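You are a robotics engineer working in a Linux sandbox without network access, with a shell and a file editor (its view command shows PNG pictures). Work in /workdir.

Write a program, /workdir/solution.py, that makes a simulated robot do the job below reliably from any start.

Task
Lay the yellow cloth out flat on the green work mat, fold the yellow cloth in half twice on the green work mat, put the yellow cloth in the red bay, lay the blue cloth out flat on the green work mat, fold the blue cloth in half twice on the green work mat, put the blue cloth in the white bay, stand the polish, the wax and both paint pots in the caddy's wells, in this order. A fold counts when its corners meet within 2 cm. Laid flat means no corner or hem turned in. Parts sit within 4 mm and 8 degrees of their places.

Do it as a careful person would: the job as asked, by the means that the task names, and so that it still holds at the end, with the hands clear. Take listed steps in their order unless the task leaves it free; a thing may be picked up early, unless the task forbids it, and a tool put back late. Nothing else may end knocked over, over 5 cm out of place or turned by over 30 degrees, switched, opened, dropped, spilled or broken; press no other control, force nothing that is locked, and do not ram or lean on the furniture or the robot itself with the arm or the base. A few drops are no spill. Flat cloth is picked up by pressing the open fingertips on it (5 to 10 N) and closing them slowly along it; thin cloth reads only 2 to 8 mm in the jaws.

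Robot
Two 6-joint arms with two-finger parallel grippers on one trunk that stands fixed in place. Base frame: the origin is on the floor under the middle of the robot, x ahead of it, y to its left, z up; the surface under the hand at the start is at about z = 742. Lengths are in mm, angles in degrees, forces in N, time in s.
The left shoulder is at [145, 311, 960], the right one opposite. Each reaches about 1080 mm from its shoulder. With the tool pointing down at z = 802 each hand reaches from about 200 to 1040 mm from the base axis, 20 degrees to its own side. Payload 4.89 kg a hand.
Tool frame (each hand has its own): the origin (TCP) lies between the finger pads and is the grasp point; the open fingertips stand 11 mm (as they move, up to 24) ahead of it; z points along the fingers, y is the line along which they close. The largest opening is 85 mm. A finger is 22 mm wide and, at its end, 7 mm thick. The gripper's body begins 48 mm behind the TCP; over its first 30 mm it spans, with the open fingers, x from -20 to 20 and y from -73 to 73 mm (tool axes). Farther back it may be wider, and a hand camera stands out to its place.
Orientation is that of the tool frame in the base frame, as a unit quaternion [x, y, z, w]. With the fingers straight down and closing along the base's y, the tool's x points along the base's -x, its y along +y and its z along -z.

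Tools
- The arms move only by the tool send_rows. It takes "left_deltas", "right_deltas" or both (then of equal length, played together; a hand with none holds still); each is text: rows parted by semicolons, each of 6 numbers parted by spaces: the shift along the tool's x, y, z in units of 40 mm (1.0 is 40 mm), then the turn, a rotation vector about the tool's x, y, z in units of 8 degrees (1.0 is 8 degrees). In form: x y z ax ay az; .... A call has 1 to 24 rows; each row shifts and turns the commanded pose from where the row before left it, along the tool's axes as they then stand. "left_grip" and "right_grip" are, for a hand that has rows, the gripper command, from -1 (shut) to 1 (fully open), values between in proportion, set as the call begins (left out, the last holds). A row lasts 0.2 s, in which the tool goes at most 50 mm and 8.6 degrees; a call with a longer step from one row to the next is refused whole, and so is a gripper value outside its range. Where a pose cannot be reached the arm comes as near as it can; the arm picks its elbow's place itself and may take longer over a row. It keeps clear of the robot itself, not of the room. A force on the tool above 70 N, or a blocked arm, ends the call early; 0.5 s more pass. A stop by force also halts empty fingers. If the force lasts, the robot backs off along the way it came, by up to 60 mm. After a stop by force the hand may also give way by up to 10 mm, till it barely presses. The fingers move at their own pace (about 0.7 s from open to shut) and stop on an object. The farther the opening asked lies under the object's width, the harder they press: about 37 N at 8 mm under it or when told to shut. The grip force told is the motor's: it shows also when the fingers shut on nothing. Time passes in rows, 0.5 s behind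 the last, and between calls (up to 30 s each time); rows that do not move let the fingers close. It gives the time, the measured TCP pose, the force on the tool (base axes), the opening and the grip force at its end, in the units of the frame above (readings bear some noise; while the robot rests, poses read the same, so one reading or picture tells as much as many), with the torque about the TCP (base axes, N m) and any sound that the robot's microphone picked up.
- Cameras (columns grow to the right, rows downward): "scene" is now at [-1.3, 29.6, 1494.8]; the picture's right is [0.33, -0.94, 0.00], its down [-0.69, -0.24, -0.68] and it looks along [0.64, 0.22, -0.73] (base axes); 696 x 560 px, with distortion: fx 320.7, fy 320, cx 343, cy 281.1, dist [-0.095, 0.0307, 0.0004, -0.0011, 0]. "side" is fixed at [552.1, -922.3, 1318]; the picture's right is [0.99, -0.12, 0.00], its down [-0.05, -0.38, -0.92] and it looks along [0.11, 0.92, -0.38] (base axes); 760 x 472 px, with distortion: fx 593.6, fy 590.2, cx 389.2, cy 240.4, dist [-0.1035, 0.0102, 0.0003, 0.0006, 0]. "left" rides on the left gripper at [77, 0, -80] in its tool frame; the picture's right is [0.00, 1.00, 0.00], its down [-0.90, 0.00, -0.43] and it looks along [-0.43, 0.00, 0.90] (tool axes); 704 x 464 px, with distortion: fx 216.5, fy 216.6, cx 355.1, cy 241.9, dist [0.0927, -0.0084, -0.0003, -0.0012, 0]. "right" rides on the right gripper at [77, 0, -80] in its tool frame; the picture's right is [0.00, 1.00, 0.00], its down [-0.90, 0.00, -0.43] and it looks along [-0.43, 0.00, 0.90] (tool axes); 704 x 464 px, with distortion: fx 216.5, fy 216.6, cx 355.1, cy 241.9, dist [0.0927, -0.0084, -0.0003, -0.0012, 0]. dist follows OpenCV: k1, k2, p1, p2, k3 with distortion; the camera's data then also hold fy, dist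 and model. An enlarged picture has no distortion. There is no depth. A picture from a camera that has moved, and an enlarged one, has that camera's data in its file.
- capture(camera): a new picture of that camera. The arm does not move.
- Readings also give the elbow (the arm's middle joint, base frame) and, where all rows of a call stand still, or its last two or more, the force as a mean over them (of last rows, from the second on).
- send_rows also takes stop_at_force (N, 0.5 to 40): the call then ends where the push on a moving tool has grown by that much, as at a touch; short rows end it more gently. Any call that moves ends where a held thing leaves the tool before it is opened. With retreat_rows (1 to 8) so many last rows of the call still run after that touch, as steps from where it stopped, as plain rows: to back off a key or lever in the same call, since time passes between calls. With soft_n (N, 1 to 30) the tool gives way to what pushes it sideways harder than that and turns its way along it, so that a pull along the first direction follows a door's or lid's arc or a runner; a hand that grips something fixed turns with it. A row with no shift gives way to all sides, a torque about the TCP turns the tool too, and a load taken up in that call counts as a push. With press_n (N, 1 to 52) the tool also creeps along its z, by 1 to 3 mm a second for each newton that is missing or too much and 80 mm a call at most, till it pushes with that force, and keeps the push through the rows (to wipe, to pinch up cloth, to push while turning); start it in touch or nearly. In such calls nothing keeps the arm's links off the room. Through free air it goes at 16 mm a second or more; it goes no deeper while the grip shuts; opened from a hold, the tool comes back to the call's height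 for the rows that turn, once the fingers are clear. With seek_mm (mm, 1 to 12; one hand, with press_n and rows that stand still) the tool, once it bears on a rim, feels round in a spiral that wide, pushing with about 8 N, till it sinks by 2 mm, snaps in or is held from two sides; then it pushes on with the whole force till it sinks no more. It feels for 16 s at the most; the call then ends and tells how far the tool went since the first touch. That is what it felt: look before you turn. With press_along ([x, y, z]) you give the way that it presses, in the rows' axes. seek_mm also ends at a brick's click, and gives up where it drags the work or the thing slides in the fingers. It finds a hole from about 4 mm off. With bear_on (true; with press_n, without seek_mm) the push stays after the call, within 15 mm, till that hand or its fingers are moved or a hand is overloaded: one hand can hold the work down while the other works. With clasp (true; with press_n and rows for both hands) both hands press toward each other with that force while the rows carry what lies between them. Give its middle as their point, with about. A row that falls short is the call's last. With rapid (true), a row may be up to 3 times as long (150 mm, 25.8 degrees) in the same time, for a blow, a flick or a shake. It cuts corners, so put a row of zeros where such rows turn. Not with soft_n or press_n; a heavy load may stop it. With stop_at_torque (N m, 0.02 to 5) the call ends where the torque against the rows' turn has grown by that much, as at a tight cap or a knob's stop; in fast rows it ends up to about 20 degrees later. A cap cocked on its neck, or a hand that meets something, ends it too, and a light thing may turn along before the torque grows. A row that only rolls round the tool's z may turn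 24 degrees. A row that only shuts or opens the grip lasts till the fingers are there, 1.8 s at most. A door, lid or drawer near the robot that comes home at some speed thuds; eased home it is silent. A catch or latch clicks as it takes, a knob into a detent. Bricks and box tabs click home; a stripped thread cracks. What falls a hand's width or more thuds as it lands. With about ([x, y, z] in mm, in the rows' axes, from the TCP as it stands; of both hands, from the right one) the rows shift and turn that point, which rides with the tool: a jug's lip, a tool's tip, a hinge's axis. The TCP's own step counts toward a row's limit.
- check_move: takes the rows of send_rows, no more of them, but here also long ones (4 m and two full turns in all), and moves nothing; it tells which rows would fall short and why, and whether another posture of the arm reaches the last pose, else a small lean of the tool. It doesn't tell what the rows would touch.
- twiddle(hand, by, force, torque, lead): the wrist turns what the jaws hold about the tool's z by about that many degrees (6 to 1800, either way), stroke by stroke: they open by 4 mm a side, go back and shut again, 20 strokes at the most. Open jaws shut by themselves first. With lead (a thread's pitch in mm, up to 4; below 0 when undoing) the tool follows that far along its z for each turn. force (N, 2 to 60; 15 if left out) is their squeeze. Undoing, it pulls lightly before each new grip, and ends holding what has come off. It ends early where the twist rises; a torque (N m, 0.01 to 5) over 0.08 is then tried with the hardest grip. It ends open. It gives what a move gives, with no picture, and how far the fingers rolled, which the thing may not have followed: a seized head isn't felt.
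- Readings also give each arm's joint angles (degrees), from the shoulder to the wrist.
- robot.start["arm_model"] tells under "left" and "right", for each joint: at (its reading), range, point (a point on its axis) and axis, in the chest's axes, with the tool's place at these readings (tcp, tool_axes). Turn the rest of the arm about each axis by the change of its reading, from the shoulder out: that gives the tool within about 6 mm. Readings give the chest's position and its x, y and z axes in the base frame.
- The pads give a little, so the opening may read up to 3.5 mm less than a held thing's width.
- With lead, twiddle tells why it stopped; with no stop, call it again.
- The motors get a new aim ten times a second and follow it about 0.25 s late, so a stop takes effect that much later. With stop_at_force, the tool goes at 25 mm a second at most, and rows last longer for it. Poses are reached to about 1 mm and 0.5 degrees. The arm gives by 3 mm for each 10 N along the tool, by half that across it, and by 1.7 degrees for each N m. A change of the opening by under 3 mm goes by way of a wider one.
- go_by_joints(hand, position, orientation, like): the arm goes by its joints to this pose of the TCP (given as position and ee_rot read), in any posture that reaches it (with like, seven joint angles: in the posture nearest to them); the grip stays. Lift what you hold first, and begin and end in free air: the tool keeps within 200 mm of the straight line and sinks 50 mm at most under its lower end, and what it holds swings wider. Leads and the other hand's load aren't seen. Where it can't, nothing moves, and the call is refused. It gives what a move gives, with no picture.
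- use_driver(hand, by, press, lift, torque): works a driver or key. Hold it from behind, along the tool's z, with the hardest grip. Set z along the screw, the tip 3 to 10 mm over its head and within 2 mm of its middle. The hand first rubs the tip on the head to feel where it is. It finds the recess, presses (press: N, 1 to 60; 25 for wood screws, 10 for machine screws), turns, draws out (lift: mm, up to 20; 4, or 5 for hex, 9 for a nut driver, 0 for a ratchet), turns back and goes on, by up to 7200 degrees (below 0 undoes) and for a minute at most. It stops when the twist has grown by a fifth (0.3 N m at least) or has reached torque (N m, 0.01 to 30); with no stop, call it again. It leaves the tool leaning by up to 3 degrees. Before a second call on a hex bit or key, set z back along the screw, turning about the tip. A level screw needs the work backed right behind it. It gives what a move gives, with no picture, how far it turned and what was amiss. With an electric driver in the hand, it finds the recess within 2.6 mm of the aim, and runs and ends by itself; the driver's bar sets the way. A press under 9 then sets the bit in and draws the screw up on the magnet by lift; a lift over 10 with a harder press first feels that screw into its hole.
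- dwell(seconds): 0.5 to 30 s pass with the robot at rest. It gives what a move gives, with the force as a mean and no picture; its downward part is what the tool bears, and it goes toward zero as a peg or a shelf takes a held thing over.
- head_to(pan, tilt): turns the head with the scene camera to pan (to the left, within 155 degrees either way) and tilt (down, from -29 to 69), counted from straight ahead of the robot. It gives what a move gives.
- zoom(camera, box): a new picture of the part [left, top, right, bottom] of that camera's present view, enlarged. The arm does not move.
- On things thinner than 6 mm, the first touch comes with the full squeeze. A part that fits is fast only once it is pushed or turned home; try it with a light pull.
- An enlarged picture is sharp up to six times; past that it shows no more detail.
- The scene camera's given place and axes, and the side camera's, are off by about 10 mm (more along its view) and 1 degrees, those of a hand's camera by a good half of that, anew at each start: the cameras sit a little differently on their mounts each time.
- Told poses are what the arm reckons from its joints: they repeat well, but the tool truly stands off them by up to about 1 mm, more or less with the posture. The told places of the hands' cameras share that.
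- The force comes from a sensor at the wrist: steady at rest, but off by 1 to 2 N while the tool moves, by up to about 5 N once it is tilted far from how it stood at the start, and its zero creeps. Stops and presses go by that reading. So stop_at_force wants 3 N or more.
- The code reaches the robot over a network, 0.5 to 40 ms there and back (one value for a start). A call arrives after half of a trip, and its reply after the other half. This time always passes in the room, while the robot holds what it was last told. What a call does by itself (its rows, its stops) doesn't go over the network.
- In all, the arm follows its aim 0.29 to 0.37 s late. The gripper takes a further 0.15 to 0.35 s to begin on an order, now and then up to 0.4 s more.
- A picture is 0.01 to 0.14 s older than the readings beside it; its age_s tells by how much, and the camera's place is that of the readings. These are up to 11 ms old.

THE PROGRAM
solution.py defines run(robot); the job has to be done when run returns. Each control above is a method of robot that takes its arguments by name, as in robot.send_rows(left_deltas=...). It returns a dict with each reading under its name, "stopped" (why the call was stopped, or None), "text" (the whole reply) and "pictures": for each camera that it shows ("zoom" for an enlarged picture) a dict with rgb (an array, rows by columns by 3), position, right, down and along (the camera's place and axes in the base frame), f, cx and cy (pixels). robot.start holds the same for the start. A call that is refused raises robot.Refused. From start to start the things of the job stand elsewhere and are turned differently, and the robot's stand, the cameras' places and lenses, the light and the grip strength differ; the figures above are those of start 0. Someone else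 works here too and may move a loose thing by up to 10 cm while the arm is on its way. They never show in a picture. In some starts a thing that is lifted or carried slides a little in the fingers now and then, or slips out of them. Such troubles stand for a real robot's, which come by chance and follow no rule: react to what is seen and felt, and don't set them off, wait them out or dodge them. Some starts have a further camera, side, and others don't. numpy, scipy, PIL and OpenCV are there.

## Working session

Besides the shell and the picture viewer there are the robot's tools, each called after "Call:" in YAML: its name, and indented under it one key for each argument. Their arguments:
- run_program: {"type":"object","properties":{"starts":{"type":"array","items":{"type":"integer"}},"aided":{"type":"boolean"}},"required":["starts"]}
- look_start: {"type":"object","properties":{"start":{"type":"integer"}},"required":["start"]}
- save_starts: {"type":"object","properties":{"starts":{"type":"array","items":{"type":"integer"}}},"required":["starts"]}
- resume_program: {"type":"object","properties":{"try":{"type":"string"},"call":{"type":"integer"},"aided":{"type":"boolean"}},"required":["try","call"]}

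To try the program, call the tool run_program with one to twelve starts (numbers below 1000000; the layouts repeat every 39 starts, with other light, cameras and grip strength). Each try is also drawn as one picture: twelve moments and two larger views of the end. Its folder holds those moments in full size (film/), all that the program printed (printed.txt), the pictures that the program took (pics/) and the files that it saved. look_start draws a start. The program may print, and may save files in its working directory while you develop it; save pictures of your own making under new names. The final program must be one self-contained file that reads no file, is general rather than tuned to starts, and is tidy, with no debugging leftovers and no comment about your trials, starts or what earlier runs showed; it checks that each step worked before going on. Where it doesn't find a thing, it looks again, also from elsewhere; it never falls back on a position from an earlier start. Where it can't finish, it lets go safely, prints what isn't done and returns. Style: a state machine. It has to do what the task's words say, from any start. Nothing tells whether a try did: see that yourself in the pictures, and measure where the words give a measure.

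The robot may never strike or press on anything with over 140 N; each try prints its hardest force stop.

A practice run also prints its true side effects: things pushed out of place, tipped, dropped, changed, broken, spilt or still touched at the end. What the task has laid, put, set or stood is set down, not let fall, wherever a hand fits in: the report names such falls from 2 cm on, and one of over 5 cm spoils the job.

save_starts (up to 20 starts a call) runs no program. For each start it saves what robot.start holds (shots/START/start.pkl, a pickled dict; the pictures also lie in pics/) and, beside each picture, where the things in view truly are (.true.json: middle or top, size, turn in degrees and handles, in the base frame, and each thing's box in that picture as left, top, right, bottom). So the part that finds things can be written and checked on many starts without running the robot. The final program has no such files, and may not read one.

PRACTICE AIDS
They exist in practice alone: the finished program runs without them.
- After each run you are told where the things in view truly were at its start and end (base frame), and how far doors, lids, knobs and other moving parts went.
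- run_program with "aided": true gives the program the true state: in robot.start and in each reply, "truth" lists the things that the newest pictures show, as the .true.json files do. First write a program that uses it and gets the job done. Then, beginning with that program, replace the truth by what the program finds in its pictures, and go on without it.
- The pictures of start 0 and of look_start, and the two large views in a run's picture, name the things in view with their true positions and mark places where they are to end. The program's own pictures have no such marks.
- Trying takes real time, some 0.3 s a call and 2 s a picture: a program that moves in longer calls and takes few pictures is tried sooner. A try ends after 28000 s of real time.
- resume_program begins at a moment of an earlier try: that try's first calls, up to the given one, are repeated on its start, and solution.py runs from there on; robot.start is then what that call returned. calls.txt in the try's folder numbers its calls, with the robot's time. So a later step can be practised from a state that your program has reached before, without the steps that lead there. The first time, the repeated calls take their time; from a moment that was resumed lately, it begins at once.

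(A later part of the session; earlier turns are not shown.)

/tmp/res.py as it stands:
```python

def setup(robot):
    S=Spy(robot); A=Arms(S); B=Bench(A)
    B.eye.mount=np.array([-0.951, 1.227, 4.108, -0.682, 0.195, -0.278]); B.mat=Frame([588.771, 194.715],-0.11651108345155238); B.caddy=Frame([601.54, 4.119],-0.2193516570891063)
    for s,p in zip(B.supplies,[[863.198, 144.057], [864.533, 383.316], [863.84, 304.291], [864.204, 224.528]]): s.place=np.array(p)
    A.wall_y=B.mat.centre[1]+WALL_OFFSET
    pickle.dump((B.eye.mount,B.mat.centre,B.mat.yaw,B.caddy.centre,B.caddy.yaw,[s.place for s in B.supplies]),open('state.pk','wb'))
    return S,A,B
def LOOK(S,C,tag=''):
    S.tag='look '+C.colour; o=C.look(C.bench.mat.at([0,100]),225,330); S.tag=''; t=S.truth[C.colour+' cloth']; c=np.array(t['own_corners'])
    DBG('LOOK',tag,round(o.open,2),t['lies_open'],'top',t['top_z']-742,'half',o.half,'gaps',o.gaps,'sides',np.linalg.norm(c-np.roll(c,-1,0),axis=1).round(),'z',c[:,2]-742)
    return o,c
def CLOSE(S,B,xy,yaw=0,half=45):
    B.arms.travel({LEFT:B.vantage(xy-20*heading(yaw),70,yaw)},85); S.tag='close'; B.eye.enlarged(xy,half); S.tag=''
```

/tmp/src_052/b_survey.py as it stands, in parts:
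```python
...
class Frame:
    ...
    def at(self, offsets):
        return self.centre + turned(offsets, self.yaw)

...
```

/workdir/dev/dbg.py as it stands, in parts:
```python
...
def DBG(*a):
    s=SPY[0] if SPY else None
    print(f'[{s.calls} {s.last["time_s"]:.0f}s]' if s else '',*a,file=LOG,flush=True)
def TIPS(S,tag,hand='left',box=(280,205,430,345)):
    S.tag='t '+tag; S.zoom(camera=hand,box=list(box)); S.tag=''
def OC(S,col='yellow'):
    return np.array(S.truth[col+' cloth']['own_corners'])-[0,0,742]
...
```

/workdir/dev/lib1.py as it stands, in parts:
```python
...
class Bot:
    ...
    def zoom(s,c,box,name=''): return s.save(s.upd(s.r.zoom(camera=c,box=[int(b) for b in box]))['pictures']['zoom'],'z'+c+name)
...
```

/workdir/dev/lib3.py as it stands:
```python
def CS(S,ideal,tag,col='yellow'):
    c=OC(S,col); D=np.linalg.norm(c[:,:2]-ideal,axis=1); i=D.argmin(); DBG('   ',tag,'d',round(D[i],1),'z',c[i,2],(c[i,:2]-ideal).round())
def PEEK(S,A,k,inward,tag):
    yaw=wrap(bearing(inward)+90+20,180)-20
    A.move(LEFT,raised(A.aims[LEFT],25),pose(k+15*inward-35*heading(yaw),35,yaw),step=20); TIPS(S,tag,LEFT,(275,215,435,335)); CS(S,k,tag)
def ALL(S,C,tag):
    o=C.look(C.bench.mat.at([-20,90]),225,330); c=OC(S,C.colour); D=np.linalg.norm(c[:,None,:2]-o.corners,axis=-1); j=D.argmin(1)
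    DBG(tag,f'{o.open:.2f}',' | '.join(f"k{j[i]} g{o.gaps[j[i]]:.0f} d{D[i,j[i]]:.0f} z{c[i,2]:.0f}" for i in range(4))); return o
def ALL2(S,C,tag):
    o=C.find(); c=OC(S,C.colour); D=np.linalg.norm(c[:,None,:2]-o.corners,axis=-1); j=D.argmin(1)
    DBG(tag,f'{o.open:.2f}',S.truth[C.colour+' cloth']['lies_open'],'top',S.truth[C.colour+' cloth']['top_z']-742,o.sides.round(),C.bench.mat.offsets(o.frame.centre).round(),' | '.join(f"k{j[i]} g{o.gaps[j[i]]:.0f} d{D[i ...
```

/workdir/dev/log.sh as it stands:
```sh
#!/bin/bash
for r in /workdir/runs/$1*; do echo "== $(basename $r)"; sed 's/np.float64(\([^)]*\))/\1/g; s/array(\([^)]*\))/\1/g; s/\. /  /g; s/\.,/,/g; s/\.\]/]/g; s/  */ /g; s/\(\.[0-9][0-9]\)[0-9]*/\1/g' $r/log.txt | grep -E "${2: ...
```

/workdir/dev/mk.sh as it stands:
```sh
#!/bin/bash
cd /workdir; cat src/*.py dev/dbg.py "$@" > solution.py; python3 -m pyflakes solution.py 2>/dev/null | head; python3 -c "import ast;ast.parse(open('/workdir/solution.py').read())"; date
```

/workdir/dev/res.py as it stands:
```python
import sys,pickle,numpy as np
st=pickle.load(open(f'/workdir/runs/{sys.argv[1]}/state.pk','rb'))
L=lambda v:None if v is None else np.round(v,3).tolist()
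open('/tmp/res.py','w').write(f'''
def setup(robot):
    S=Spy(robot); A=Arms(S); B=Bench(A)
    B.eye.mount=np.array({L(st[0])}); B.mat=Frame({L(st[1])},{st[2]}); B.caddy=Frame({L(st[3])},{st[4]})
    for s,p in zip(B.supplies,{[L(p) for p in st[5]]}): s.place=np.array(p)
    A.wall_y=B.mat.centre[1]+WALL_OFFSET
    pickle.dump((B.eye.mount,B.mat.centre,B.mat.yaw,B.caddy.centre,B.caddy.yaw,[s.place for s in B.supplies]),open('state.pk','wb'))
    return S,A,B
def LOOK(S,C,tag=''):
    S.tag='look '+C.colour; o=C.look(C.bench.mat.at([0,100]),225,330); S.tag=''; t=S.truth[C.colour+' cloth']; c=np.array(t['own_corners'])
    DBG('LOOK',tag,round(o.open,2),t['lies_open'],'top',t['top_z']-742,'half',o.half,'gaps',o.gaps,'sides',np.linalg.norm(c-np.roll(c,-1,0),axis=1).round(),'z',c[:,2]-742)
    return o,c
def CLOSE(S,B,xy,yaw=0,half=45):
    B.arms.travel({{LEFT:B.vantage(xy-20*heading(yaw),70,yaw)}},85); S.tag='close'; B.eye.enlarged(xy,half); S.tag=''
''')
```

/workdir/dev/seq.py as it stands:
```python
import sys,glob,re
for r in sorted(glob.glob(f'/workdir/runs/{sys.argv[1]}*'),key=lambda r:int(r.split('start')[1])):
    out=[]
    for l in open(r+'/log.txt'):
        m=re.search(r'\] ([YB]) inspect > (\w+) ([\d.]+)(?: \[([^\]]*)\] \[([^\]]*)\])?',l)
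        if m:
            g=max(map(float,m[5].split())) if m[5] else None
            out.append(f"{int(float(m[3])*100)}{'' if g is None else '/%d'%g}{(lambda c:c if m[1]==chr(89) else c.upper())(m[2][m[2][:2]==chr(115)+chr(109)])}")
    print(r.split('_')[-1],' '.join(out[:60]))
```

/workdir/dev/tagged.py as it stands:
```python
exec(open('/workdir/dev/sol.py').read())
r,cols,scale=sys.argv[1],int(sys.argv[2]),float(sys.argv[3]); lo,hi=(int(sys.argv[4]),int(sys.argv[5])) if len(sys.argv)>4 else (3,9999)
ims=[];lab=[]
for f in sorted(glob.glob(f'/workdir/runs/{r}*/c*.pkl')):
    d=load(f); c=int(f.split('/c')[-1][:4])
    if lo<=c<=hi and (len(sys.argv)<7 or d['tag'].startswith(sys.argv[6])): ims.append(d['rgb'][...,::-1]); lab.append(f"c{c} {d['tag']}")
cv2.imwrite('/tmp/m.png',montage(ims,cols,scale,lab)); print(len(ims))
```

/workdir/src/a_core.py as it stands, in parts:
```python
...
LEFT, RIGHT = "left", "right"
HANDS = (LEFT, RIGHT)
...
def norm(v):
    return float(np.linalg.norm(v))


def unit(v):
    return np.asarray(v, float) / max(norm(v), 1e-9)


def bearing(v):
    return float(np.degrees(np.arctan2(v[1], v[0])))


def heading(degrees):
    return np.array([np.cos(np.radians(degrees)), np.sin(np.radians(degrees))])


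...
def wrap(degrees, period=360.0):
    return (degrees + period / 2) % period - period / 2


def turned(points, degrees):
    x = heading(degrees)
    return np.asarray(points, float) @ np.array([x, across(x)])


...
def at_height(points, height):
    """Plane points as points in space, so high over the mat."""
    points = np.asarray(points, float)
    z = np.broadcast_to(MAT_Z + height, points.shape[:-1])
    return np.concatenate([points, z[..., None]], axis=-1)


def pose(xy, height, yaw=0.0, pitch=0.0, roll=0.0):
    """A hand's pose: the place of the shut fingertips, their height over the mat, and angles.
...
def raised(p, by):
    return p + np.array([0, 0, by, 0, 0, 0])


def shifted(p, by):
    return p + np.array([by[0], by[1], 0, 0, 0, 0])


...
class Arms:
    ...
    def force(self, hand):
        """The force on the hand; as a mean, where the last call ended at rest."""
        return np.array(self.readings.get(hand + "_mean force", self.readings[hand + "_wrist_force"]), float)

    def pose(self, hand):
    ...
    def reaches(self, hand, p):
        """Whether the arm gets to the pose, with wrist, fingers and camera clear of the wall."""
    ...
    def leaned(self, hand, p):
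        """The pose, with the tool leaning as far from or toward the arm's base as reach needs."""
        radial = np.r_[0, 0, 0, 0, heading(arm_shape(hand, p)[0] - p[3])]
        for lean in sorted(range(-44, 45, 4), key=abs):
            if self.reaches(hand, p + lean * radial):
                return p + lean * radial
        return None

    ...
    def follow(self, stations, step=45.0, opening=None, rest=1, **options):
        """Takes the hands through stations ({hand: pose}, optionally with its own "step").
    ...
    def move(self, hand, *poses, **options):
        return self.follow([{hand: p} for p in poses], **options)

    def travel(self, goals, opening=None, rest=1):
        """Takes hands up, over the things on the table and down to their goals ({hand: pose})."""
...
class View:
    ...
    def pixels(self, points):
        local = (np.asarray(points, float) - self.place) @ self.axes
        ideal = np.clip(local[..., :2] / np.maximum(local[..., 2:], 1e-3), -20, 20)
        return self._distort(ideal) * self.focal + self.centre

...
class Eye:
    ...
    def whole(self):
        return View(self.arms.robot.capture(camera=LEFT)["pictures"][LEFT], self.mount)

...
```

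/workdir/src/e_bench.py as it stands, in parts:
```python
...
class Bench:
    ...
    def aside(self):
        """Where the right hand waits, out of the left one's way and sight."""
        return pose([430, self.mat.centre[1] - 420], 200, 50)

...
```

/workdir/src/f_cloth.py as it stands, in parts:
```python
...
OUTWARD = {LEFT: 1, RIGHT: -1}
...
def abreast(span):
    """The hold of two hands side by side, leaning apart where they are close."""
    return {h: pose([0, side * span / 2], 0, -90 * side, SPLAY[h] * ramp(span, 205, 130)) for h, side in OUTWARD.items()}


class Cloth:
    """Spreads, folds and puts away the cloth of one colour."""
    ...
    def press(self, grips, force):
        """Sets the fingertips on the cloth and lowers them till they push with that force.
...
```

```bash
cd /workdir && python3 dev/seq.py 052; cat dev/e26.py dev/e27.py | cut -c1-220; for r in 045 046 047 048 049 050 051; do dev/log.sh $r "." 130 | grep -v shut | head -24 | tr '\n' ';' | cut -c1-900; echo; done
```

```text
start0 23t 31s 54s 52s 54s 50s 50s 57s 49s 49s 46s 45s 42s 42s 52s 96/32d 98/35d 98/35d 98/35s 85/26s 80s 80s 83s 86/26s 86/26s 86/26s 86/26s 85/26s 85s 82s 81s 83s 82s 79s
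start1 21t 44s 60s 99/16s 101/16d 93/22d 95/24d 95/21s 100/18d 100/21d 95/23d 95/23s 100/22d 101/20d 94/16s 102/20d 102/15d 102/15d 102/15s 101/24d 97/17d 97/17d 97/17s 101/19d 101/15d 95/17s 100/22d 100/22d 100/22d 100/22s 100/20d 95/20d 96/17d 96/16s 93/16s 91/14s 101/16d 102/17d 102/16d 103/17s 93/12s 91/11s 97/15d 97/12d 98/12d 98/12s 93/14s 101/18d
start3 31t 51s 46s 35s 92/5s 101/12d 101/14d 102/14d 102/15s 102/16d 94/16s 96/20d 98/16d 95/16d 96/17s 99/18d 100/15d 100/10d 100/10s 102/9d 102/8d 97/11d 97/11s 100/17d 97/16d 96/16d 96/16s 101/14d 101/13d 101/8d 101/7f 53s 61s 100/24d 101/17d 101/18d 101/18s 101/20d 102/14d 96/15d 96/15s 100/13d 100/13d 100/13d 96/14s 100/13d 100/14d 100/14d 100/15s 101/17d 102/14d
start5 28t 33t 47s 54s 96/8s 90/1s 93/12s 92/12s 101/15d 102/4f 52s 42s 51s 95/14s 100/12d 96/12d 95/14d 95/10s 101/11d 101/7f 52s 45s 87/23s 101/12d 101/9d 102/7f 53s 43s 97/9s 102/8d 105/8f 28s 66s 63s 101/12d 101/8f
start7 28t 54s 80s 102/12d 102/8f 27T 45S 84S 98/28D 98/28D 98/28D 98/28S 98/29D 98/29D 98/29D 98/29S 101/17D 97/12D 97/12D 96/12S 102/9D 101/10D 101/10D 101/9S 102/18D 98/15D 98/13D 98/14S 96/7S 99/9S 102/14D 95/11D 96/9D 97/14S 100/23D 101/13D 101/11D 102/10S 103/15D 104/8F
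start9 21t 47s 100/29d 102/16d 102/15d 102/13s 102/16d 104/15d 96/17d 96/18s 102/17d 97/16d 97/14d 97/15s 98/21d 98/21d 98/20d 98/21s 100/19d 96/20d 96/18d 92/19s 100/20d 96/22d 96/22d 96/22s 100/22d 96/24d 96/16d 96/15s 101/19d 102/15d 97/16d 95/17s 101/14d 97/16d 97/16d 97/16s 101/18d 102/12d 96/14d 97/14s 101/18d 102/13d 102/12d 102/12s 102/14d 102/13d 102/13d 102/14s 102/14d 103/12d 103/12d 103/12s 102/19d 93/24d 93/25d 94/25s 100/19d 97/21d
start10 22t 41s 51s 97/36d 100/13d 101/6f 34T 38S 49S 50S 50S 49S 51S 51S 79S 91/16S 102/16D 95/18D 93/23D 93/26S 98/21D 98/22D 98/22D 98/22S 52S 71S 71S 75S 99/18D 100/20D 100/20D 100/20S 100/19D 101/22D 101/24D 101/25S 102/22D 92/27D 93/20D 95/18S
start12 33t 60s 67s 100/36d 100/36d 100/36d 100/36s 103/19d 103/19d 103/19d 103/19s 102/23d 100/19d 97/17d 97/18s 102/19d 102/19d 102/19d 102/19s 101/19d 102/20d 101/20d 102/19s 103/17d 103/17d 103/17d 103/18s 103/18d 97/17d 97/16d 92/18s 102/15d 102/12d 102/13d 102/13s 101/17d 96/14d 96/14d 97/15s 103/15d 103/12d 103/11d 103/12s 103/17d 93/18d 94/16d 95/16s 103/13d 103/12d 103/12d 103/12s 103/12d 103/12d 103/12d 103/12s 103/12d 103/12d 103/12d 103/13s 103/14d
start17 26t 44s 70s 101/13d 102/5f 50s 52s 61s 82s 90/6s 101/15d 102/5f 28s 35s 67s 69s 91/19s 89/18s 92/18s 91/19s 93/15s 98/26s 99/25d 101/23d 92/35d 93/36s
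start22 21t 41s 42s 44s 51s 53s 54s 60s 101/17d 102/17d 102/18d 102/17s 101/15d 102/14d 103/4f 50s 42s 64s 98/13d 91/28d 94/23d 94/23s 100/19d 100/20d 100/20d 100/21s 101/20d 91/12s 101/6f 49s 49s 44s 66s 68s 100/9d 101/8d 92/9s 101/10d 102/6f
start31 31t 42s 57s 62s 95/17s 98/18d 98/19d 98/18d 98/19s 84s 85/17s 86/16s 85s 85s 82s 85/18s 86/17s 86/18s 85/17s 90/14s 88/14s 88/13s 86/15s 101/17d 96/12d 96/12d 96/12s 101/17d 101/8d 101/7f 38T
start37 28t 43s 83s 101/13d 101/5f 36T 38S 50S 90/17S 98/13D 98/15D 98/15D 98/14S 97/17D 95/22D 95/22D 95/23S 96/23D 92/19S 99/18D 99/18D 99/18D 99/19S 101/17D 102/15D 102/8F
def run(robot):
    S,A,B=setup(robot); C=Cloth(B,'yellow')
    o=C.look(B.mat.at([0,65]),190,260,4); k=o.corners; DBG(k.ravel(),o.sides,o.gaps,OC(S).ravel())
    far,near=C.midline(1); yaw=bearing(far-near); X=heading(yaw); Y=across(X)
    A.travel({LEFT:pose(k[2]+[60,60],200,-90)})
    gR=scoop(C,RIGHT,near+7*Y,X,yaw+90)
    A.move(RIGHT,tilted(raised(gR,10),42*X),step=10)
    gL=scoop(C,LEFT,far+7*Y,-X,yaw-90); TRUE(C,'pinched'); DBG('gap',hand_gap(A.aims),OC(S).ravel())
    def st(y,h,lean,step):
        return {RIGHT:tilted(tilted(pose(gR[:2]+y*Y,h,yaw+90),28*X),lean*Y),LEFT:tilted(tilted(pose(gL[:2]+y*Y,h,yaw-90),-22*X),lean*Y),'step':step}
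    C.carry([st(0,30,0,12),st(0,135,0,16)],rest=3); TRUE(C,'up'); S.tag='w'; B.eye.whole(); S.tag=''; DBG(OC(S).ravel(),A.force(LEFT),A.force(RIGHT))
    C.carry([st(80-a,h,l,s) for a,h,l,s in ((0,135,0,20),(1,133,0,0.7),(15,112,0,14),(50,88,12,16),(100,50,35,16),(135,26,45,16),(150,18,45,10))],rest=2); TRUE(C,'over')
    C.let_go(HANDS,20)
    o=C.look((far+near)/2,150,220,6); DBG('fold2',o.sides,o.gaps,OC(S).ravel(),pairs(OC(S)))
    CLOSE(S,B,o.corners[2],-60,60); CLOSE(S,B,o.corners[1],90,60)
def run(robot):
    S,A,B=setup(robot); C=Cloth(B,'yellow')
    o=C.look(B.mat.at([0,65]),190,260,4); k=o.corners; DBG(k.ravel(),o.sides,o.gaps,OC(S).ravel())
    yaw=bearing(k[1]-k[0]+k[2]-k[3]); X=heading(yaw); Y=across(X)
    A.travel({LEFT:pose(k[1]+[90,0],150,0)})
    gR=scoop(C,RIGHT,k[0]+2*heading(yaw+45),heading(yaw+45),yaw-45,lean=0,bite=24,op=36,force=6)
    A.move(RIGHT,tilted(raised(shifted(gR,8*X+8*Y),36),38*X),step=10)
    box=(255,165,455,345)
    def L(x,y,h): return tilted(pose(k[1]-x*X+y*Y,h,yaw),45*Y)
    A.travel({LEFT:L(62,-5,50)},26)
    A.move(LEFT,L(62,-5,15),step=10); TIPS(S,'ready',LEFT,box); TIPS(S,'ready',RIGHT,(280,165,480,345)); DBG('gap',hand_gap(A.aims),A.force(LEFT),OC(S).ravel())
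    A.move(LEFT,L(62,32,15),step=8); TIPS(S,'in',LEFT,box); DBG('gap',hand_gap(A.aims),A.force(LEFT),OC(S).ravel())
    A.move(LEFT,L(17,29,15),step=6); TIPS(S,'traced',LEFT,box); TIPS(S,'traced',RIGHT,(280,165,480,345)); DBG(A.force(LEFT),OC(S).ravel())
    A.move(LEFT,L(17,24,11),opening=13); A.move(LEFT,L(17,21,8),opening=0); TIPS(S,'shut',LEFT,box); DBG(A.width(LEFT),A.force(LEFT),OC(S).ravel())
    gL=k[1]-17*X+21*Y
    eR=k[3]+26*heading(yaw-45); eL=k[2]-17*X-21*Y; goal=k[2]
    def st(a):
        s=(1-np.cos(a))/2; h=10+90*np.sin(a); turn=-45+90*a/np.pi
        return {RIGHT:tilted(pose(gR[:2]+s*(eR-gR[:2]),h+1,yaw+turn),35*X),LEFT:tilted(pose(gL+s*(eL-gL),h,yaw),-8*np.sin(a)*X+45*np.cos(a)*Y),'step':14}
    C.carry([st(a) for a in np.radians([18,35,50,70,90])],rest=0); TRUE(C,'up'); DBG(OC(S).ravel(),A.force(LEFT),A.force(RIGHT))
    C.carry([st(a) for a in np.radians([110,130,150,165,180])],rest=2); TRUE(C,'over')
    A.follow([{LEFT:raised(A.aims[LEFT],4),RIGHT:A.aims[RIGHT]}],opening=16,rest=2)
    C.let_go(HANDS,16)
    o=C.look(goal-60*X-60*Y,150,220,6); DBG('fold2',o.sides,o.gaps,OC(S).ravel(),pairs(OC(S)))
    CLOSE(S,B,goal,-60,60)
== 045_start3;[14 251s] pinched [2.3, 3.2] [218 6 224 13 221 221] z [15 6 1 3];[17 252s] lifted [2.3, 2.1] [218 5 224 11 221 221] z [13 5 1 3];[25 264s] regrip [3.7, 2.1] [211 5 221 12 214 218] z [12 5 1 3];[28 267s] up [2.1, 2.1] [49 26 54 11 64 42] z [26 21 1 18];[33 280s] Y fold_twice > unfold 0.28 [122 138 142 135] [ 7 2 11 12] T 0.28 [17 26 29 13 41 7];[33 280s] [606 351 10 592 355 2 567 361 1 596 359 6];

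== 046_start3;[3 230s] [534.2 181.2 661.2 184.1 659.3 435.8 532.8 438.6] [127 251.7 126.6 257.4] [2.7 2.8 0.6 2.6] [656 434 12 658 187 6 658 186;[12 248s] gap 22.21;[21 260s] pinched [1.6, 2.1] [228 11 231 11 229 231] z [14 31 20 3];[24 264s] up [1.6, 2.1] [206 20 214 9 208 212] z [ 12 141 127 3];[24 264s] [671 358 12 635 202 141 636 188 127 672 359 3] [ 0.3 -0.5 0.3] [1.2 2.4 0.3];[25 264s] D 148.56;[28 268s] over [1.2, 2.1] [39 19 50 12 46 45] z [17 25 15 6];[32 276s] fold2 [132.3 139 144.5 127.9] [ 3 3 25.5 8.9] [677 368 6 640 392 1 639 374 10 676 364 3] [44 20 39 5 39 46];[39 289s] dressed [132.1 139.8 140.6 127.5] [ 2.8 3.4 25.1 8.5] [677 368 5 640 392 1 645 377 9 676 364 3] [44 18 34 5 33 46];

== 047_start3;[3 230s] [534.2 181.2 661.2 184.1 659.2 435.9 532.8 438.6] [127 251.9 126.5 257.3] [2.5 2.8 0.6 2.6] [656 434 12 658 187 6 658 186;[12 247s] scoop right 2.3 [-0.6 -0.3 4.4];[27 267s] scoop left 2.1 [-0.2 -0.2 7.9];[29 267s] pinched [2.1, 2.1] [233 18 244 8 245 231] z [12 2 1 4];[29 267s] gap 7.39 [654 433 12 642 201 2 654 188 1 656 432 4];[32 271s] up [2.1, 2.1] [152 108 188 7 188 155] z [ 11 101 35 4];[32 271s] [655 433 11 639 312 101 565 270 35 656 432 4] [ 0.5 -1.2 0.4] [0.7 1.8 0.7];[35 274s] over [2.1, 2.1] [ 20 90 109 6 110 22] z [4 8 3 0];[39 282s] fold2 [133.5 126.5 126.7 136.9] [ 2.6 5.9 7.2 17 ] [654 442 3 635 438 12 570 364 3 654 434 2] [ 21 99 109 8 115 22];[46 295s] dressed [132.3 137.1 131 134 ] [ 2.5 5.4 14.3 15.1] [654 442 2 640 444 10 570 364 3 654 434 2] [ 16 107 109 8 115 19];

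== 048_start3;[3 230s] [534.2 181.2 661.2 184 659.2 436.6 532.8 438.6] [127 252.6 126.5 257.4] [2.6 2.8 0.9 2.6] [656 434 12 658 187 6 658 186 1;[11 247s] scoop right 22.8 [-3 0 5.2];[12 248s] scoop right 12.0 [-3.2 0.6 7 ];[13 250s] scoop right 4.4 [-1.9 0.4 6.9];[22 263s] scoop left 22.3 [ 3.2 -1.4 5.6];[24 264s] scoop left 9.7 [ 3.8 -0.2 6.3];[26 266s] scoop left 4.4 [ 0.3 0.7 11.6];[28 266s] pinched [4.4, 3.9] [243 5 245 6 246 242] z [8 5 1 4];[28 266s] gap 29.39 [651 433 8 655 190 5 656 187 1 655 432 4];[31 269s] up [1.6, 3.9] [123 87 119 63 160 114] z [52 34 1 5];[32 269s] [640 388 51 642 267 34 563 258 1 604 369 5] [ 0.5 -0.6 1.2] [0.7 1.4 0.5];[36 276s] over [1.6, 3.9] [23 99 81 31 90 54] z [ 4 1 1 13];[40 284s] fold2 [107.3 168.9 149.7 137.7] [21.7 1.8 28.8 8.2] [637 361 6 649 336 1 550 335 1 616 380 13] [28 99 81 29 91 56];

== 049_start3;[3 230s] [534.2 181.2 661.2 184 659.2 436.6 532.8 438.6] [127 252.6 126.5 257.4] [2.6 2.8 0.9 2.6] [656 434 12 658 187 6 658 186 1;[9 242s] scoop right 24.4 [-0.7 -0.5 5.7];[10 244s] scoop right 9.7 [1.8 0.9 4.3];[11 245s] scoop right 2.1 [-1.2 0 5.9];[13 250s] TEXT ['left hand out of reach, approached as far as the arm can: row 8 (row 8: the arm would meet the other arm; short b;[13 250s] SHORT left [599.2 178.8 50 0.2 -0 45 ] [ 1.1 0.7 13.2 0.2 0.2 0.2];[14 251s] TEXT ['left hand out of reach, approached as far as the arm can: row 1 (row 1: the arm would meet the other arm; short b;[14 251s] SHORT left [599.2 178.8 15 0.2 -0 45 ] [ 1.1 0.9 48.4 0.2 0.2 0.1];[16 251s] gap 5.26 [ 0.5 -1 0.7] [656 434 12 657 187 6 659 187 1 657 434 4];[17 252s] TEXT ['left hand out of reach, approached as far as the arm can: row 1 (row 1: the arm would meet the other arm; short b;[17 252s] S

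== 050_start3;[3 230s] [534.2 181.2 661.2 184.1 659.3 435.8 532.8 438.6] [127 251.7 126.5 257.4] [2.7 2.8 0.6 2.6] [656 434 12 658 187 6 658 186;[10 248s] scoop right 19.1 [-0.3 -0.2 6.6];[11 249s] scoop right 8.7 [-0.5 -0.7 6.8];[12 250s] scoop right 0.0 [-1.1 -1.5 6.5];[15 256s] TEXT ['left hand out of reach, approached as far as the arm can: row 4 (row 4: the arm would meet the other arm; short b;[15 256s] SHORT left [ 593.2 182.4 22.1 -180 -0 -48 ] [ 5.1 1.3 28.9 -0 -0.3 0.1];[17 256s] ready 1 40.5 [ 0.8 -1 1.1] [656 433 12 656 187 6 658 185 1 657 433 4];[18 257s] TEXT ['left hand out of reach, approached as far as the arm can: row 1 (row 1: the arm would meet the other arm; short b;[18 257s] SHORT left [ 593.2 227.4 20.1 -180 -0 -48 ] [ 5.7 -42.6 29.8 -0 -0.3 0.1];[20 257s] in 1 40.5 [ 0.5 -0.8 1 ] [656 433 12 656 187 6 658 185 1 657 433 4];[23 260s] traced 35 40.5 [-1.2 -1.3 4.7] [

== 051_start3;[3 198s] LOOK 1.03 0.97 top 12.0 half [128.4 129 ] gaps [5.4 0 0.8 6.7] sides [245 250 244 251] z [12 1 10 1];[20 234s] [617.7 95.8 746.1 124.6 744.5 362.5 619.4 366 ] [131.6 247.2 125.2 270.2] [16.2 3 2.3 0.7] [741 360 11 743 122 27 742 12;[23 239s] ready 53 42.3 [ 0.5 -0.7 1.3] [741 360 11 744 122 26 742 123 16 742 359 4];[25 241s] in 28 42.3 [ 0.9 -1.1 1.3] [741 360 11 744 124 31 742 127 16 742 359 4];[27 242s] up 31 42.3 [ 0.3 -0.9 0.6] [741 360 11 742 130 38 742 127 27 742 359 4];[29 243s] [31, 34, 33, 27, 20, 18, 21, 26, 28, 25];[32 249s] up [2.1, 1.6] [148 2 154 8 149 152] z [ 12 108 109 4];[32 249s] [740 355 12 741 243 108 739 242 109 741 354 4] [ 1 -0.7 0.6] [1.3 1.7 0.7];[36 255s] over [2.1, 1.6] [14 3 22 9 15 21] z [12 22 24 3];[41 264s] fold2 [130.7 125.8 131.4 126.4] [2.3 2.7 4.4 1.6] [742 356 4 743 357 6 741 354 13 741 354 3] [ 2 8 10 2 9 5];
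```

```bash
cd /workdir && cat > dev/e35.py <<'EOF'
def run(robot):
    S,A,B=setup(robot); C=Cloth(B,'yellow'); C.centre=B.mat.at([-20,90]); o=ALL2(S,C,'start')
    i=o.gaps.argmax(); k=o.corners[i]; gap=o.gaps[i]; inward=unit(o.frame.centre-k)
    hand,helper=HANDS if i>1 else HANDS[::-1]
    def K(tag):
        TIPS(S,tag,hand,(255,195,455,345)); c=OC(S); c=c[np.linalg.norm(c[:,:2]-k,axis=1).argmin()]
        DBG('  ',tag,'tip',turned(c[:2]-k,-bearing(inward)).round(),c[2],'f',((A.pose(hand)[:2]-k)@inward).round(),A.pose(hand)[2].round(1),A.force(hand).round(1))
    yaw=wrap(bearing(inward)+90*OUTWARD[hand],180)-90*OUTWARD[hand]
    for y in (yaw+90 if abs(yaw+90)<abs(yaw-90) else yaw-90,yaw):
        A.travel({hand:pose(k+20*inward-45*heading(y),12,y,25)},85); K('see')
    hold=A.leaned(helper,shifted(abreast(0)[helper],k+290*inward)); hold[4:]=0
    P=lambda d,h:pose(k+d*inward,h,yaw)
    A.travel({hand:P(gap+4,40),helper:raised(hold,40)},0)
    C.press({helper:hold},4); C.press({hand:raised(P(gap+4,0),1)},2.5); z=A.aims[hand][2]; K('down')
    for d in (gap+14,gap+24,gap+40,gap+20,gap,gap-15,-15,-30):
        A.move(hand,P(d,z),step=5); K(f'{d:.0f}')
    A.follow([{h:raised(A.aims[h],30) for h in HANDS}],step=10); K('up')
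    ALL2(S,C,'end')
EOF
python3 dev/res.py 064_start0; dev/mk.sh /tmp/res.py dev/lib3.py dev/e35.py; sed -n 134,138p runs/064_start0/calls.txt | cut -c1-120
```

```text
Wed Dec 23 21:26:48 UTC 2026
134 267.5 s send_rows
135 271.3 s send_rows
136 271.4 s zoom
137 276.3 s send_rows
138 278.4 s send_rows
```

Call:
resume_program:
  try: "064_start0"
  call: 136
  aided: true

```text
start 0: the program ran to its end; ended at 324 s after 42 calls; force stops 0; side effects: none; picture: runs/065_start0/film.png
truly, at the start (base frame, mm): yellow cloth middle [619.0, 624.0, 757.0], its own corners [[560.0, 692.0, 741.0], [588.0, 608.0, 741.0], [656.0, 532.0, 741.0], [615.0, 626.0, 762.0]], 23% lying open; green work mat top [690.0, 195.0, 742.0], turned -90.0 degrees; red bay top [589.0, 3.0, 746.0], turned -90.0 degrees; blue cloth middle [834.0, 586.0, 755.0], its own corners [[729.0, 586.0, 747.0], [820.0, 567.0, 743.0], [963.0, 546.0, 741.0], [814.0, 678.0, 742.0]], 32% lying open; white bay top [817.0, 3.0, 746.0], turned -90.0 degrees; polish bottle middle [781.0, 345.0, 786.0], turned -105.0 degrees; wax tin middle [694.0, 208.0, 760.0], turned 8.0 degrees; paint pot middle [848.0, 232.0, 762.0], turned 93.0 degrees; paint pot middle [699.0, 417.0, 762.0], turned 98.0 degrees; polishing caddy middle [703.0, 3.0, 752.0], turned -90.0 degrees; instruction sheet middle [585.0, -250.0, 750.0], its own corners [[473.0, -187.0, 750.0], [488.0, -335.0, 750.0], [697.0, -313.0, 750.0], [682.0, -165.0, 750.0]], 100% lying open
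truly, at the end (base frame, mm): yellow cloth middle [671.0, 268.0, 744.0], its own corners [[564.0, 395.0, 745.0], [786.0, 372.0, 756.0], [792.0, 151.0, 744.0], [543.0, 142.0, 743.0]], 90% lying open; green work mat top [690.0, 195.0, 742.0], turned -90.0 degrees; red bay top [589.0, 3.0, 746.0], turned -90.0 degrees; blue cloth middle [834.0, 586.0, 755.0], its own corners [[729.0, 586.0, 747.0], [820.0, 567.0, 743.0], [963.0, 546.0, 741.0], [814.0, 678.0, 742.0]], 32% lying open; white bay top [817.0, 3.0, 746.0], turned -90.0 degrees; polish bottle middle [966.0, 303.0, 784.0], turned -105.0 degrees; wax tin middle [966.0, 143.0, 758.0], turned 8.0 degrees; paint pot middle [966.0, 222.0, 760.0], turned 93.0 degrees; paint pot middle [966.0, 383.0, 760.0], turned 98.0 degrees; instruction sheet middle [585.0, -250.0, 750.0], its own corners [[473.0, -187.0, 750.0], [488.0, -335.0, 750.0], [697.0, -313.0, 750.0], [682.0, -165.0, 750.0]], 100% lying open; polishing caddy middle [703.0, 3.0, 752.0], turned -90.0 degrees; parts scale tare button middle [779.0, -405.0, 769.0], slid to -0.0 (shut 0.0, open 2.0)
truly, parts that move: parts scale tare button slides from 0 (shut) to 2 (open) mm: -0 at the start, -0 to -0 on the way, -0 at the end; desk lamp switch slides from 0 (shut) to 2 (open) mm: -0 at the start, -0 to -0 on the way, -0 at the end
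```

```bash
cd /workdir; dev/log.sh 065 . 200; python3 dev/tagged.py 065_start0 6 0.42 0 999 "t "
```

```text
== 065_start0
[3 272s] start 1.03 0.97 top 11.0 [250 256 259 257] [-21 72] k3 g4 d4 z4 | k2 g18 d35 z5 | k1 g2 d3 z2 | k0 g2 d3 z1
[5 276s] see tip [35 -1] 5.0 f 22.0 11.0 [ 0.8 -0.3 -0.2]
[7 280s] see tip [35 -1] 5.0 f -23.0 11.2 [ 1.2 -0.2 0.1]
[22 305s] down tip [36 -1] 1.0 f 24.0 0.9 [-0.5 -0.7 3 ]
[24 307s] 32 tip [45 -1] 1.0 f 34.0 1.0 [0.6 0.2 3.5]
[26 308s] 42 tip [56 -1] 1.0 f 44.0 1.0 [ 0.8 -0.3 3.2]
[28 310s] 58 tip [71 -1] 1.0 f 60.0 1.0 [0.8 0.1 3.5]
[30 311s] 38 tip [52 -2] 1.0 f 40.0 1.2 [-0.9 -1.8 4.2]
[32 313s] 18 tip [32 -1] 1.0 f 20.0 1.1 [-0.6 -1.5 3.6]
[34 315s] 3 tip [17 -1] 1.0 f 6.0 1.0 [-0.7 -1.5 3.5]
[36 316s] -15 tip [-0 0] 1.0 f -13.0 0.8 [-1.5 -1.9 3.4]
[38 318s] -30 tip [21 1] 14.0 f -28.0 -0.5 [-0.3 -0.9 0.7]
[40 320s] up tip [20 2] 14.0 f -29.0 29.9 [-0.1 -0.6 0.2]
[42 324s] end 0.95 0.9 top 14.0 [246 243 239 257] [-16 73] k3 g2 d2 z3 | k2 g14 d27 z14 | k1 g0 d2 z2 | k0 g3 d3 z1
12
```

View /tmp/m.png

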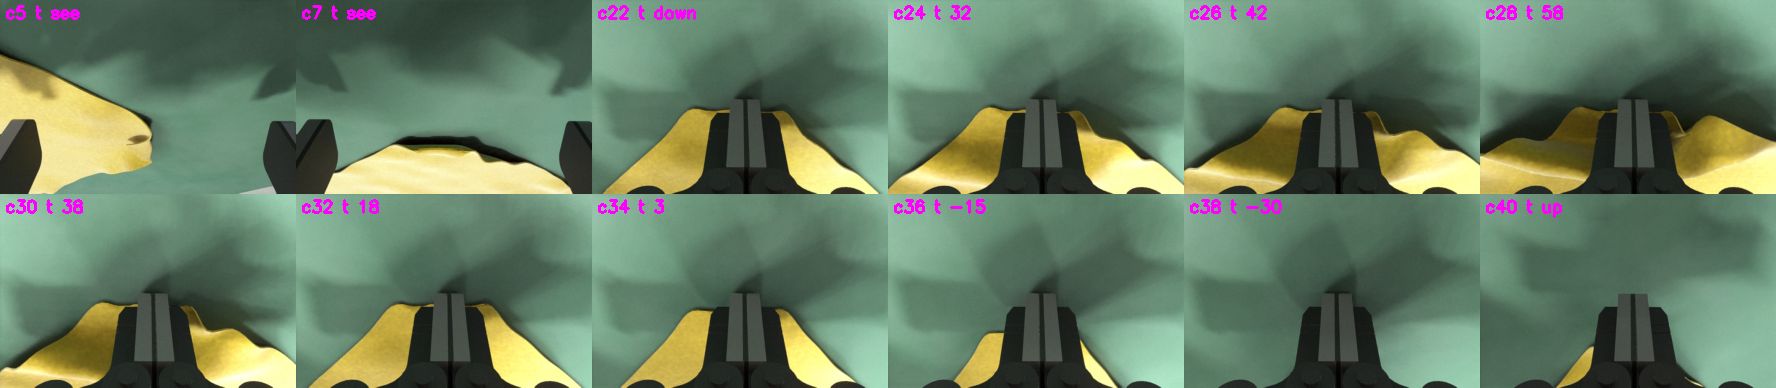

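```bash
cd /workdir && cat >> dev/lib3.py <<'EOF'
def AROUND(S,B,at,tag,yaws=(-90,0,90)):
    A=B.arms
    for y,d,h,p in [(0,-60,45,0)]+[(y,55,25,33) for y in yaws]:
        q=pose(at-d*heading(y),h,y,p)
        if A.reaches(LEFT,q):
            A.travel({LEFT:q,RIGHT:B.aside()},85); S.tag='t '+tag
            v=B.eye.whole(); u=v.pixels(at_height(at,5)); r=40*216/norm(v.place-at_height(at,5))
            S.zoom(camera=LEFT,box=[int(x) for x in (u[0]-r,u[1]-.7*r,u[0]+r,u[1]+.7*r)]); S.tag=''
EOF
cat > dev/e36.py <<'EOF'
def run(robot):
    S,A,B=setup(robot); C=Cloth(B,'yellow'); C.centre=B.mat.at([-20,90]); o=ALL2(S,C,'start')
    i=o.gaps.argmax(); k=o.corners[i]; gap=o.gaps[i]; inward=unit(o.frame.centre-k)
    hand,helper=HANDS if i>1 else HANDS[::-1]
    def K(tag):
        TIPS(S,tag,hand,(285,225,425,325)); c=OC(S); c=c[np.linalg.norm(c[:,:2]-k,axis=1).argmin()]
        DBG('  ',tag,'tip',turned(c[:2]-k,-bearing(inward)).round(),c[2],'f',((A.pose(hand)[:2]-k)@inward).round(),A.pose(hand)[2].round(1),A.force(hand).round(1))
    AROUND(S,B,k+22*inward,'before')
    yaw=wrap(bearing(inward)+90+60*OUTWARD[hand],180)-60*OUTWARD[hand]
    hold=A.leaned(helper,shifted(abreast(0)[helper],k+290*inward)); hold[4:]=0
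    P=lambda d,h:pose(k+d*inward,h,yaw)
    A.travel({hand:P(2*gap+22,40),helper:raised(hold,40)},0)
    C.press({helper:hold},4); C.press({hand:P(2*gap+22,0)},2.5); z=A.pose(hand)[2]+0.9; 
    for d in (2*gap+22,2*gap+7,2*gap,2*gap-7,2*gap-14,2*gap-21,5,-5,-15):
        A.move(hand,P(d,z),step=3); K(f'{d:.0f}')
    A.follow([{h:raised(A.aims[h],30) for h in HANDS}],step=10); K('up')
    AROUND(S,B,k+22*inward,'after')
    ALL2(S,C,'end')
EOF
dev/mk.sh /tmp/res.py dev/lib3.py dev/e36.py; cat dev/tagged.py
```

```text
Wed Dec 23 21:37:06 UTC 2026
exec(open('/workdir/dev/sol.py').read())
r,cols,scale=sys.argv[1],int(sys.argv[2]),float(sys.argv[3]); lo,hi=(int(sys.argv[4]),int(sys.argv[5])) if len(sys.argv)>4 else (3,9999)
ims=[];lab=[]
for f in sorted(glob.glob(f'/workdir/runs/{r}*/c*.pkl')):
    d=load(f); c=int(f.split('/c')[-1][:4])
    if lo<=c<=hi and (len(sys.argv)<7 or d['tag'].startswith(sys.argv[6])): ims.append(d['rgb'][...,::-1]); lab.append(f"c{c} {d['tag']}")
cv2.imwrite('/tmp/m.png',montage(ims,cols,scale,lab)); print(len(ims))
```

Call:
resume_program:
  try: "064_start0"
  call: 136
  aided: true

```text
start 0: the program ran to its end; ended at 351 s after 63 calls; force stops 0; side effects: none; picture: runs/066_start0/film.png
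truly, at the start (base frame, mm): yellow cloth middle [619.0, 624.0, 757.0], its own corners [[560.0, 692.0, 741.0], [588.0, 608.0, 741.0], [656.0, 532.0, 741.0], [615.0, 626.0, 762.0]], 23% lying open; green work mat top [690.0, 195.0, 742.0], turned -90.0 degrees; red bay top [589.0, 3.0, 746.0], turned -90.0 degrees; blue cloth middle [834.0, 586.0, 755.0], its own corners [[729.0, 586.0, 747.0], [820.0, 567.0, 743.0], [963.0, 546.0, 741.0], [814.0, 678.0, 742.0]], 32% lying open; white bay top [817.0, 3.0, 746.0], turned -90.0 degrees; polish bottle middle [781.0, 345.0, 786.0], turned -105.0 degrees; wax tin middle [694.0, 208.0, 760.0], turned 8.0 degrees; paint pot middle [848.0, 232.0, 762.0], turned 93.0 degrees; paint pot middle [699.0, 417.0, 762.0], turned 98.0 degrees; polishing caddy middle [703.0, 3.0, 752.0], turned -90.0 degrees; instruction sheet middle [585.0, -250.0, 750.0], its own corners [[473.0, -187.0, 750.0], [488.0, -335.0, 750.0], [697.0, -313.0, 750.0], [682.0, -165.0, 750.0]], 100% lying open
truly, at the end (base frame, mm): yellow cloth middle [702.0, 295.0, 744.0], its own corners [[588.0, 411.0, 746.0], [815.0, 398.0, 752.0], [814.0, 178.0, 743.0], [576.0, 164.0, 743.0]], 87% lying open; green work mat top [690.0, 195.0, 742.0], turned -90.0 degrees; red bay top [589.0, 3.0, 746.0], turned -90.0 degrees; blue cloth middle [834.0, 586.0, 755.0], its own corners [[729.0, 586.0, 747.0], [820.0, 567.0, 743.0], [963.0, 546.0, 741.0], [814.0, 678.0, 742.0]], 32% lying open; white bay top [817.0, 3.0, 746.0], turned -90.0 degrees; polish bottle middle [966.0, 303.0, 784.0], turned -105.0 degrees; wax tin middle [966.0, 143.0, 758.0], turned 8.0 degrees; paint pot middle [966.0, 222.0, 760.0], turned 93.0 degrees; paint pot middle [966.0,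 383.0, 760.0], turned 98.0 degrees; instruction sheet middle [585.0, -250.0, 750.0], its own corners [[473.0, -187.0, 750.0], [488.0, -335.0, 750.0], [697.0, -313.0, 750.0], [682.0, -165.0, 750.0]], 100% lying open; polishing caddy middle [703.0, 3.0, 752.0], turned -90.0 degrees; parts scale tare button middle [779.0, -405.0, 769.0], slid to -0.0 (shut 0.0, open 2.0)
truly, parts that move: parts scale tare button slides from 0 (shut) to 2 (open) mm: -0 at the start, -0 to -0 on the way, -0 at the end
```

```bash
cd /workdir; dev/log.sh 066 . 200; rm runs/066_start0/c*_left.pkl; python3 dev/tagged.py 066_start0 5 0.5 0 999 "t "
```

```text
== 066_start0
[3 272s] start 1.03 0.97 top 11.0 [251 256 259 258] [-21 72] k3 g3 d3 z4 | k2 g19 d36 z5 | k1 g2 d3 z2 | k0 g2 d3 z1
[31 315s] 61 tip [36 -2] 5.0 f 63.0 1.4 [ 0.3 -0.5 0.6]
[33 317s] 46 tip [37 -2] 5.0 f 48.0 0.9 [-0.3 -0.7 0.8]
[35 318s] 39 tip [33 -1] 5.0 f 41.0 1.1 [-0.2 -0.7 0.5]
[37 320s] 32 tip [27 -2] 5.0 f 35.0 1.1 [-0.4 -0.7 0.3]
[39 322s] 25 tip [19 -2] 4.0 f 27.0 0.9 [-0.5 -0.8 0.6]
[41 323s] 18 tip [12 -2] 3.0 f 20.0 0.9 [-0.6 -1 0.5]
[43 325s] 5 tip [ 0 -2] 4.0 f 7.0 1.0 [-1.1 -1.5 0.6]
[45 327s] -5 tip [-10 -2] 4.0 f -2.0 1.0 [-1.8 -2.2 0.3]
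[47 328s] -15 tip [-20 -1] 4.0 f -12.0 0.9 [-2.1 -2.6 0.8]
[49 330s] up tip [-20 -2] 34.0 f -13.0 31.1 [ 0 -0.6 0.3]
[63 351s] end 0.93 0.87 top 13.0 [239 245 256 251] [ 17 101] k3 g1 d1 z4 | k2 g22 d39 z10 | k1 g0 d5 z1 | k0 g7 d6 z1
18
```

View /tmp/m.png

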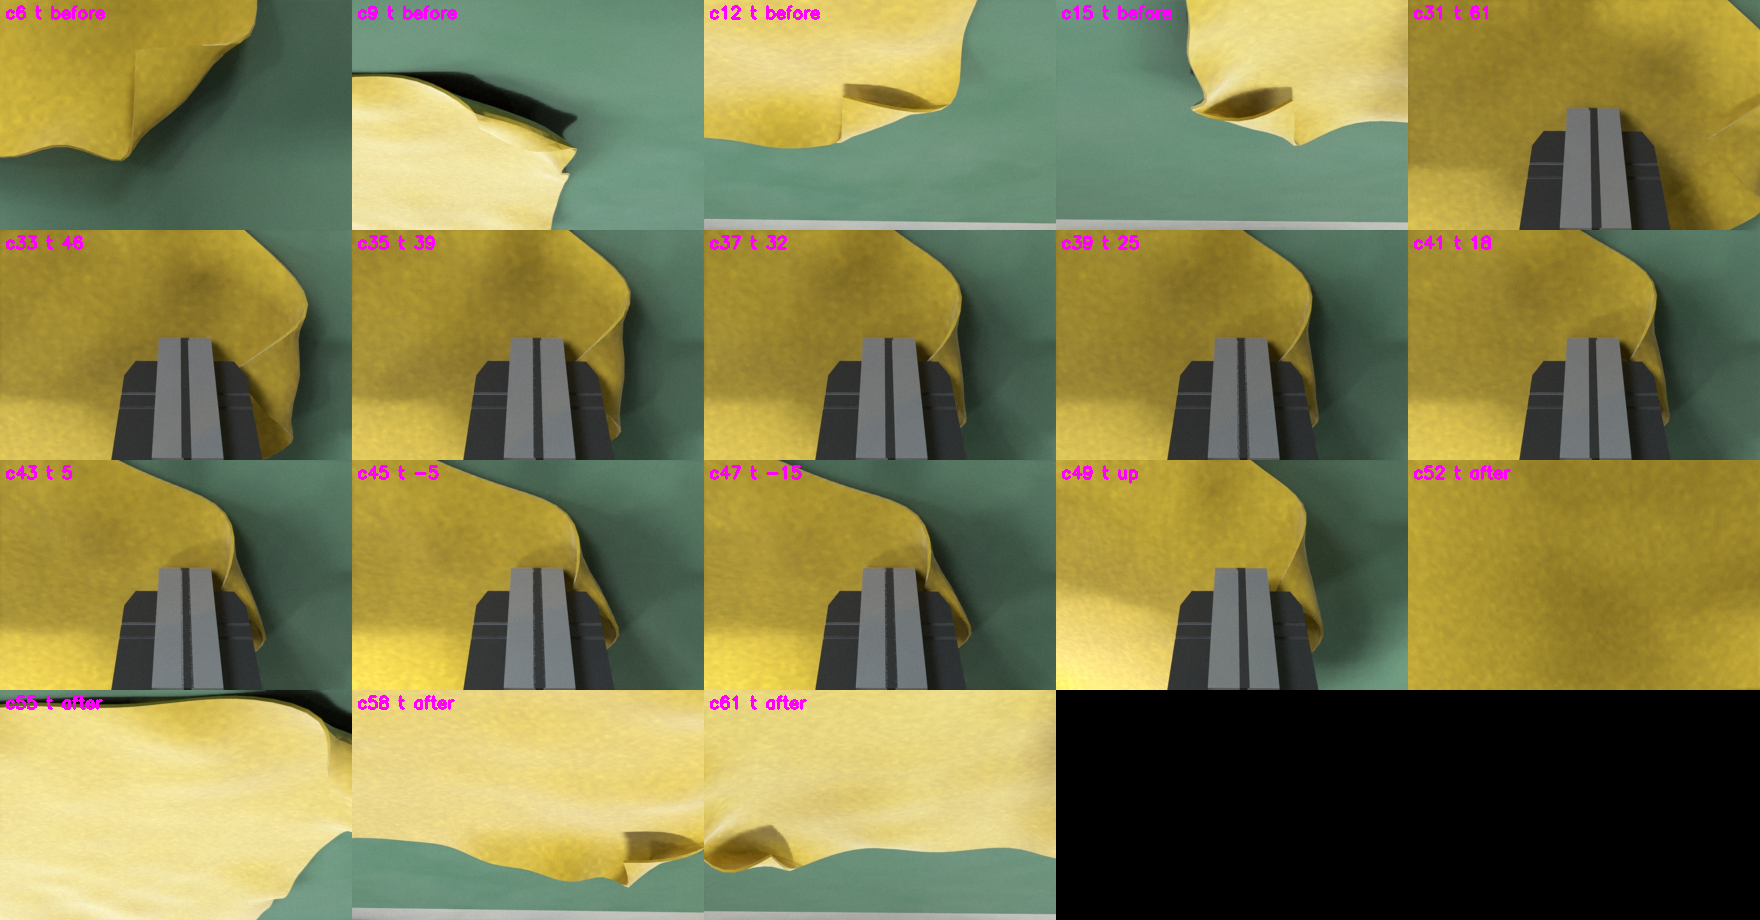

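```bash
cd /workdir && cat > dev/e37.py <<'EOF'
def run(robot):
    S,A,B=setup(robot); C=Cloth(B,'yellow'); C.centre=B.mat.at([-20,90]); o=ALL2(S,C,'start')
    i=o.gaps.argmax(); k=o.corners[i]; gap=o.gaps[i]; inward=unit(o.frame.centre-k)
    hand,helper=HANDS if i>1 else HANDS[::-1]
    def K(tag):
        TIPS(S,tag,hand,(285,225,425,325)); c=OC(S); c=c[np.linalg.norm(c[:,:2]-k,axis=1).argmin()]
        DBG('  ',tag,'tip',turned(c[:2]-k,-bearing(inward)).round(),c[2],'f',((A.pose(hand)[:2]-k)@inward).round(),A.pose(hand)[2].round(1),A.force(hand).round(1)); return c
    yaw=wrap(bearing(inward)+90+60*OUTWARD[hand],180)-60*OUTWARD[hand]
    hold=A.leaned(helper,shifted(abreast(0)[helper],k+290*inward)); hold[4:]=0
    P=lambda d,h:pose(k+d*inward,h,yaw)
    A.travel({hand:P(2*gap+22,40),helper:raised(hold,40)},0)
    C.press({helper:hold},5); C.press({hand:P(2*gap+22,0)},2.5); z=A.pose(hand)[2]+0.9; 
    for d,h in ((2*gap+22,z),(0,z),(0,7),(0,14),(0,21),(0,28),(-6,35),(-14,35),(-24,35),(-24,70)):
        A.move(hand,P(d,h),step=4); K(f'{d:.0f} {h:.0f}')
    A.follow([{h:raised(A.aims[h],30) for h in HANDS}],step=10); c=K('up')
    AROUND(S,B,c[:2],'after')
    ALL2(S,C,'end')
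EOF
dev/mk.sh /tmp/res.py dev/lib3.py dev/e37.py
```

```text
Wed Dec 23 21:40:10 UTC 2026
```

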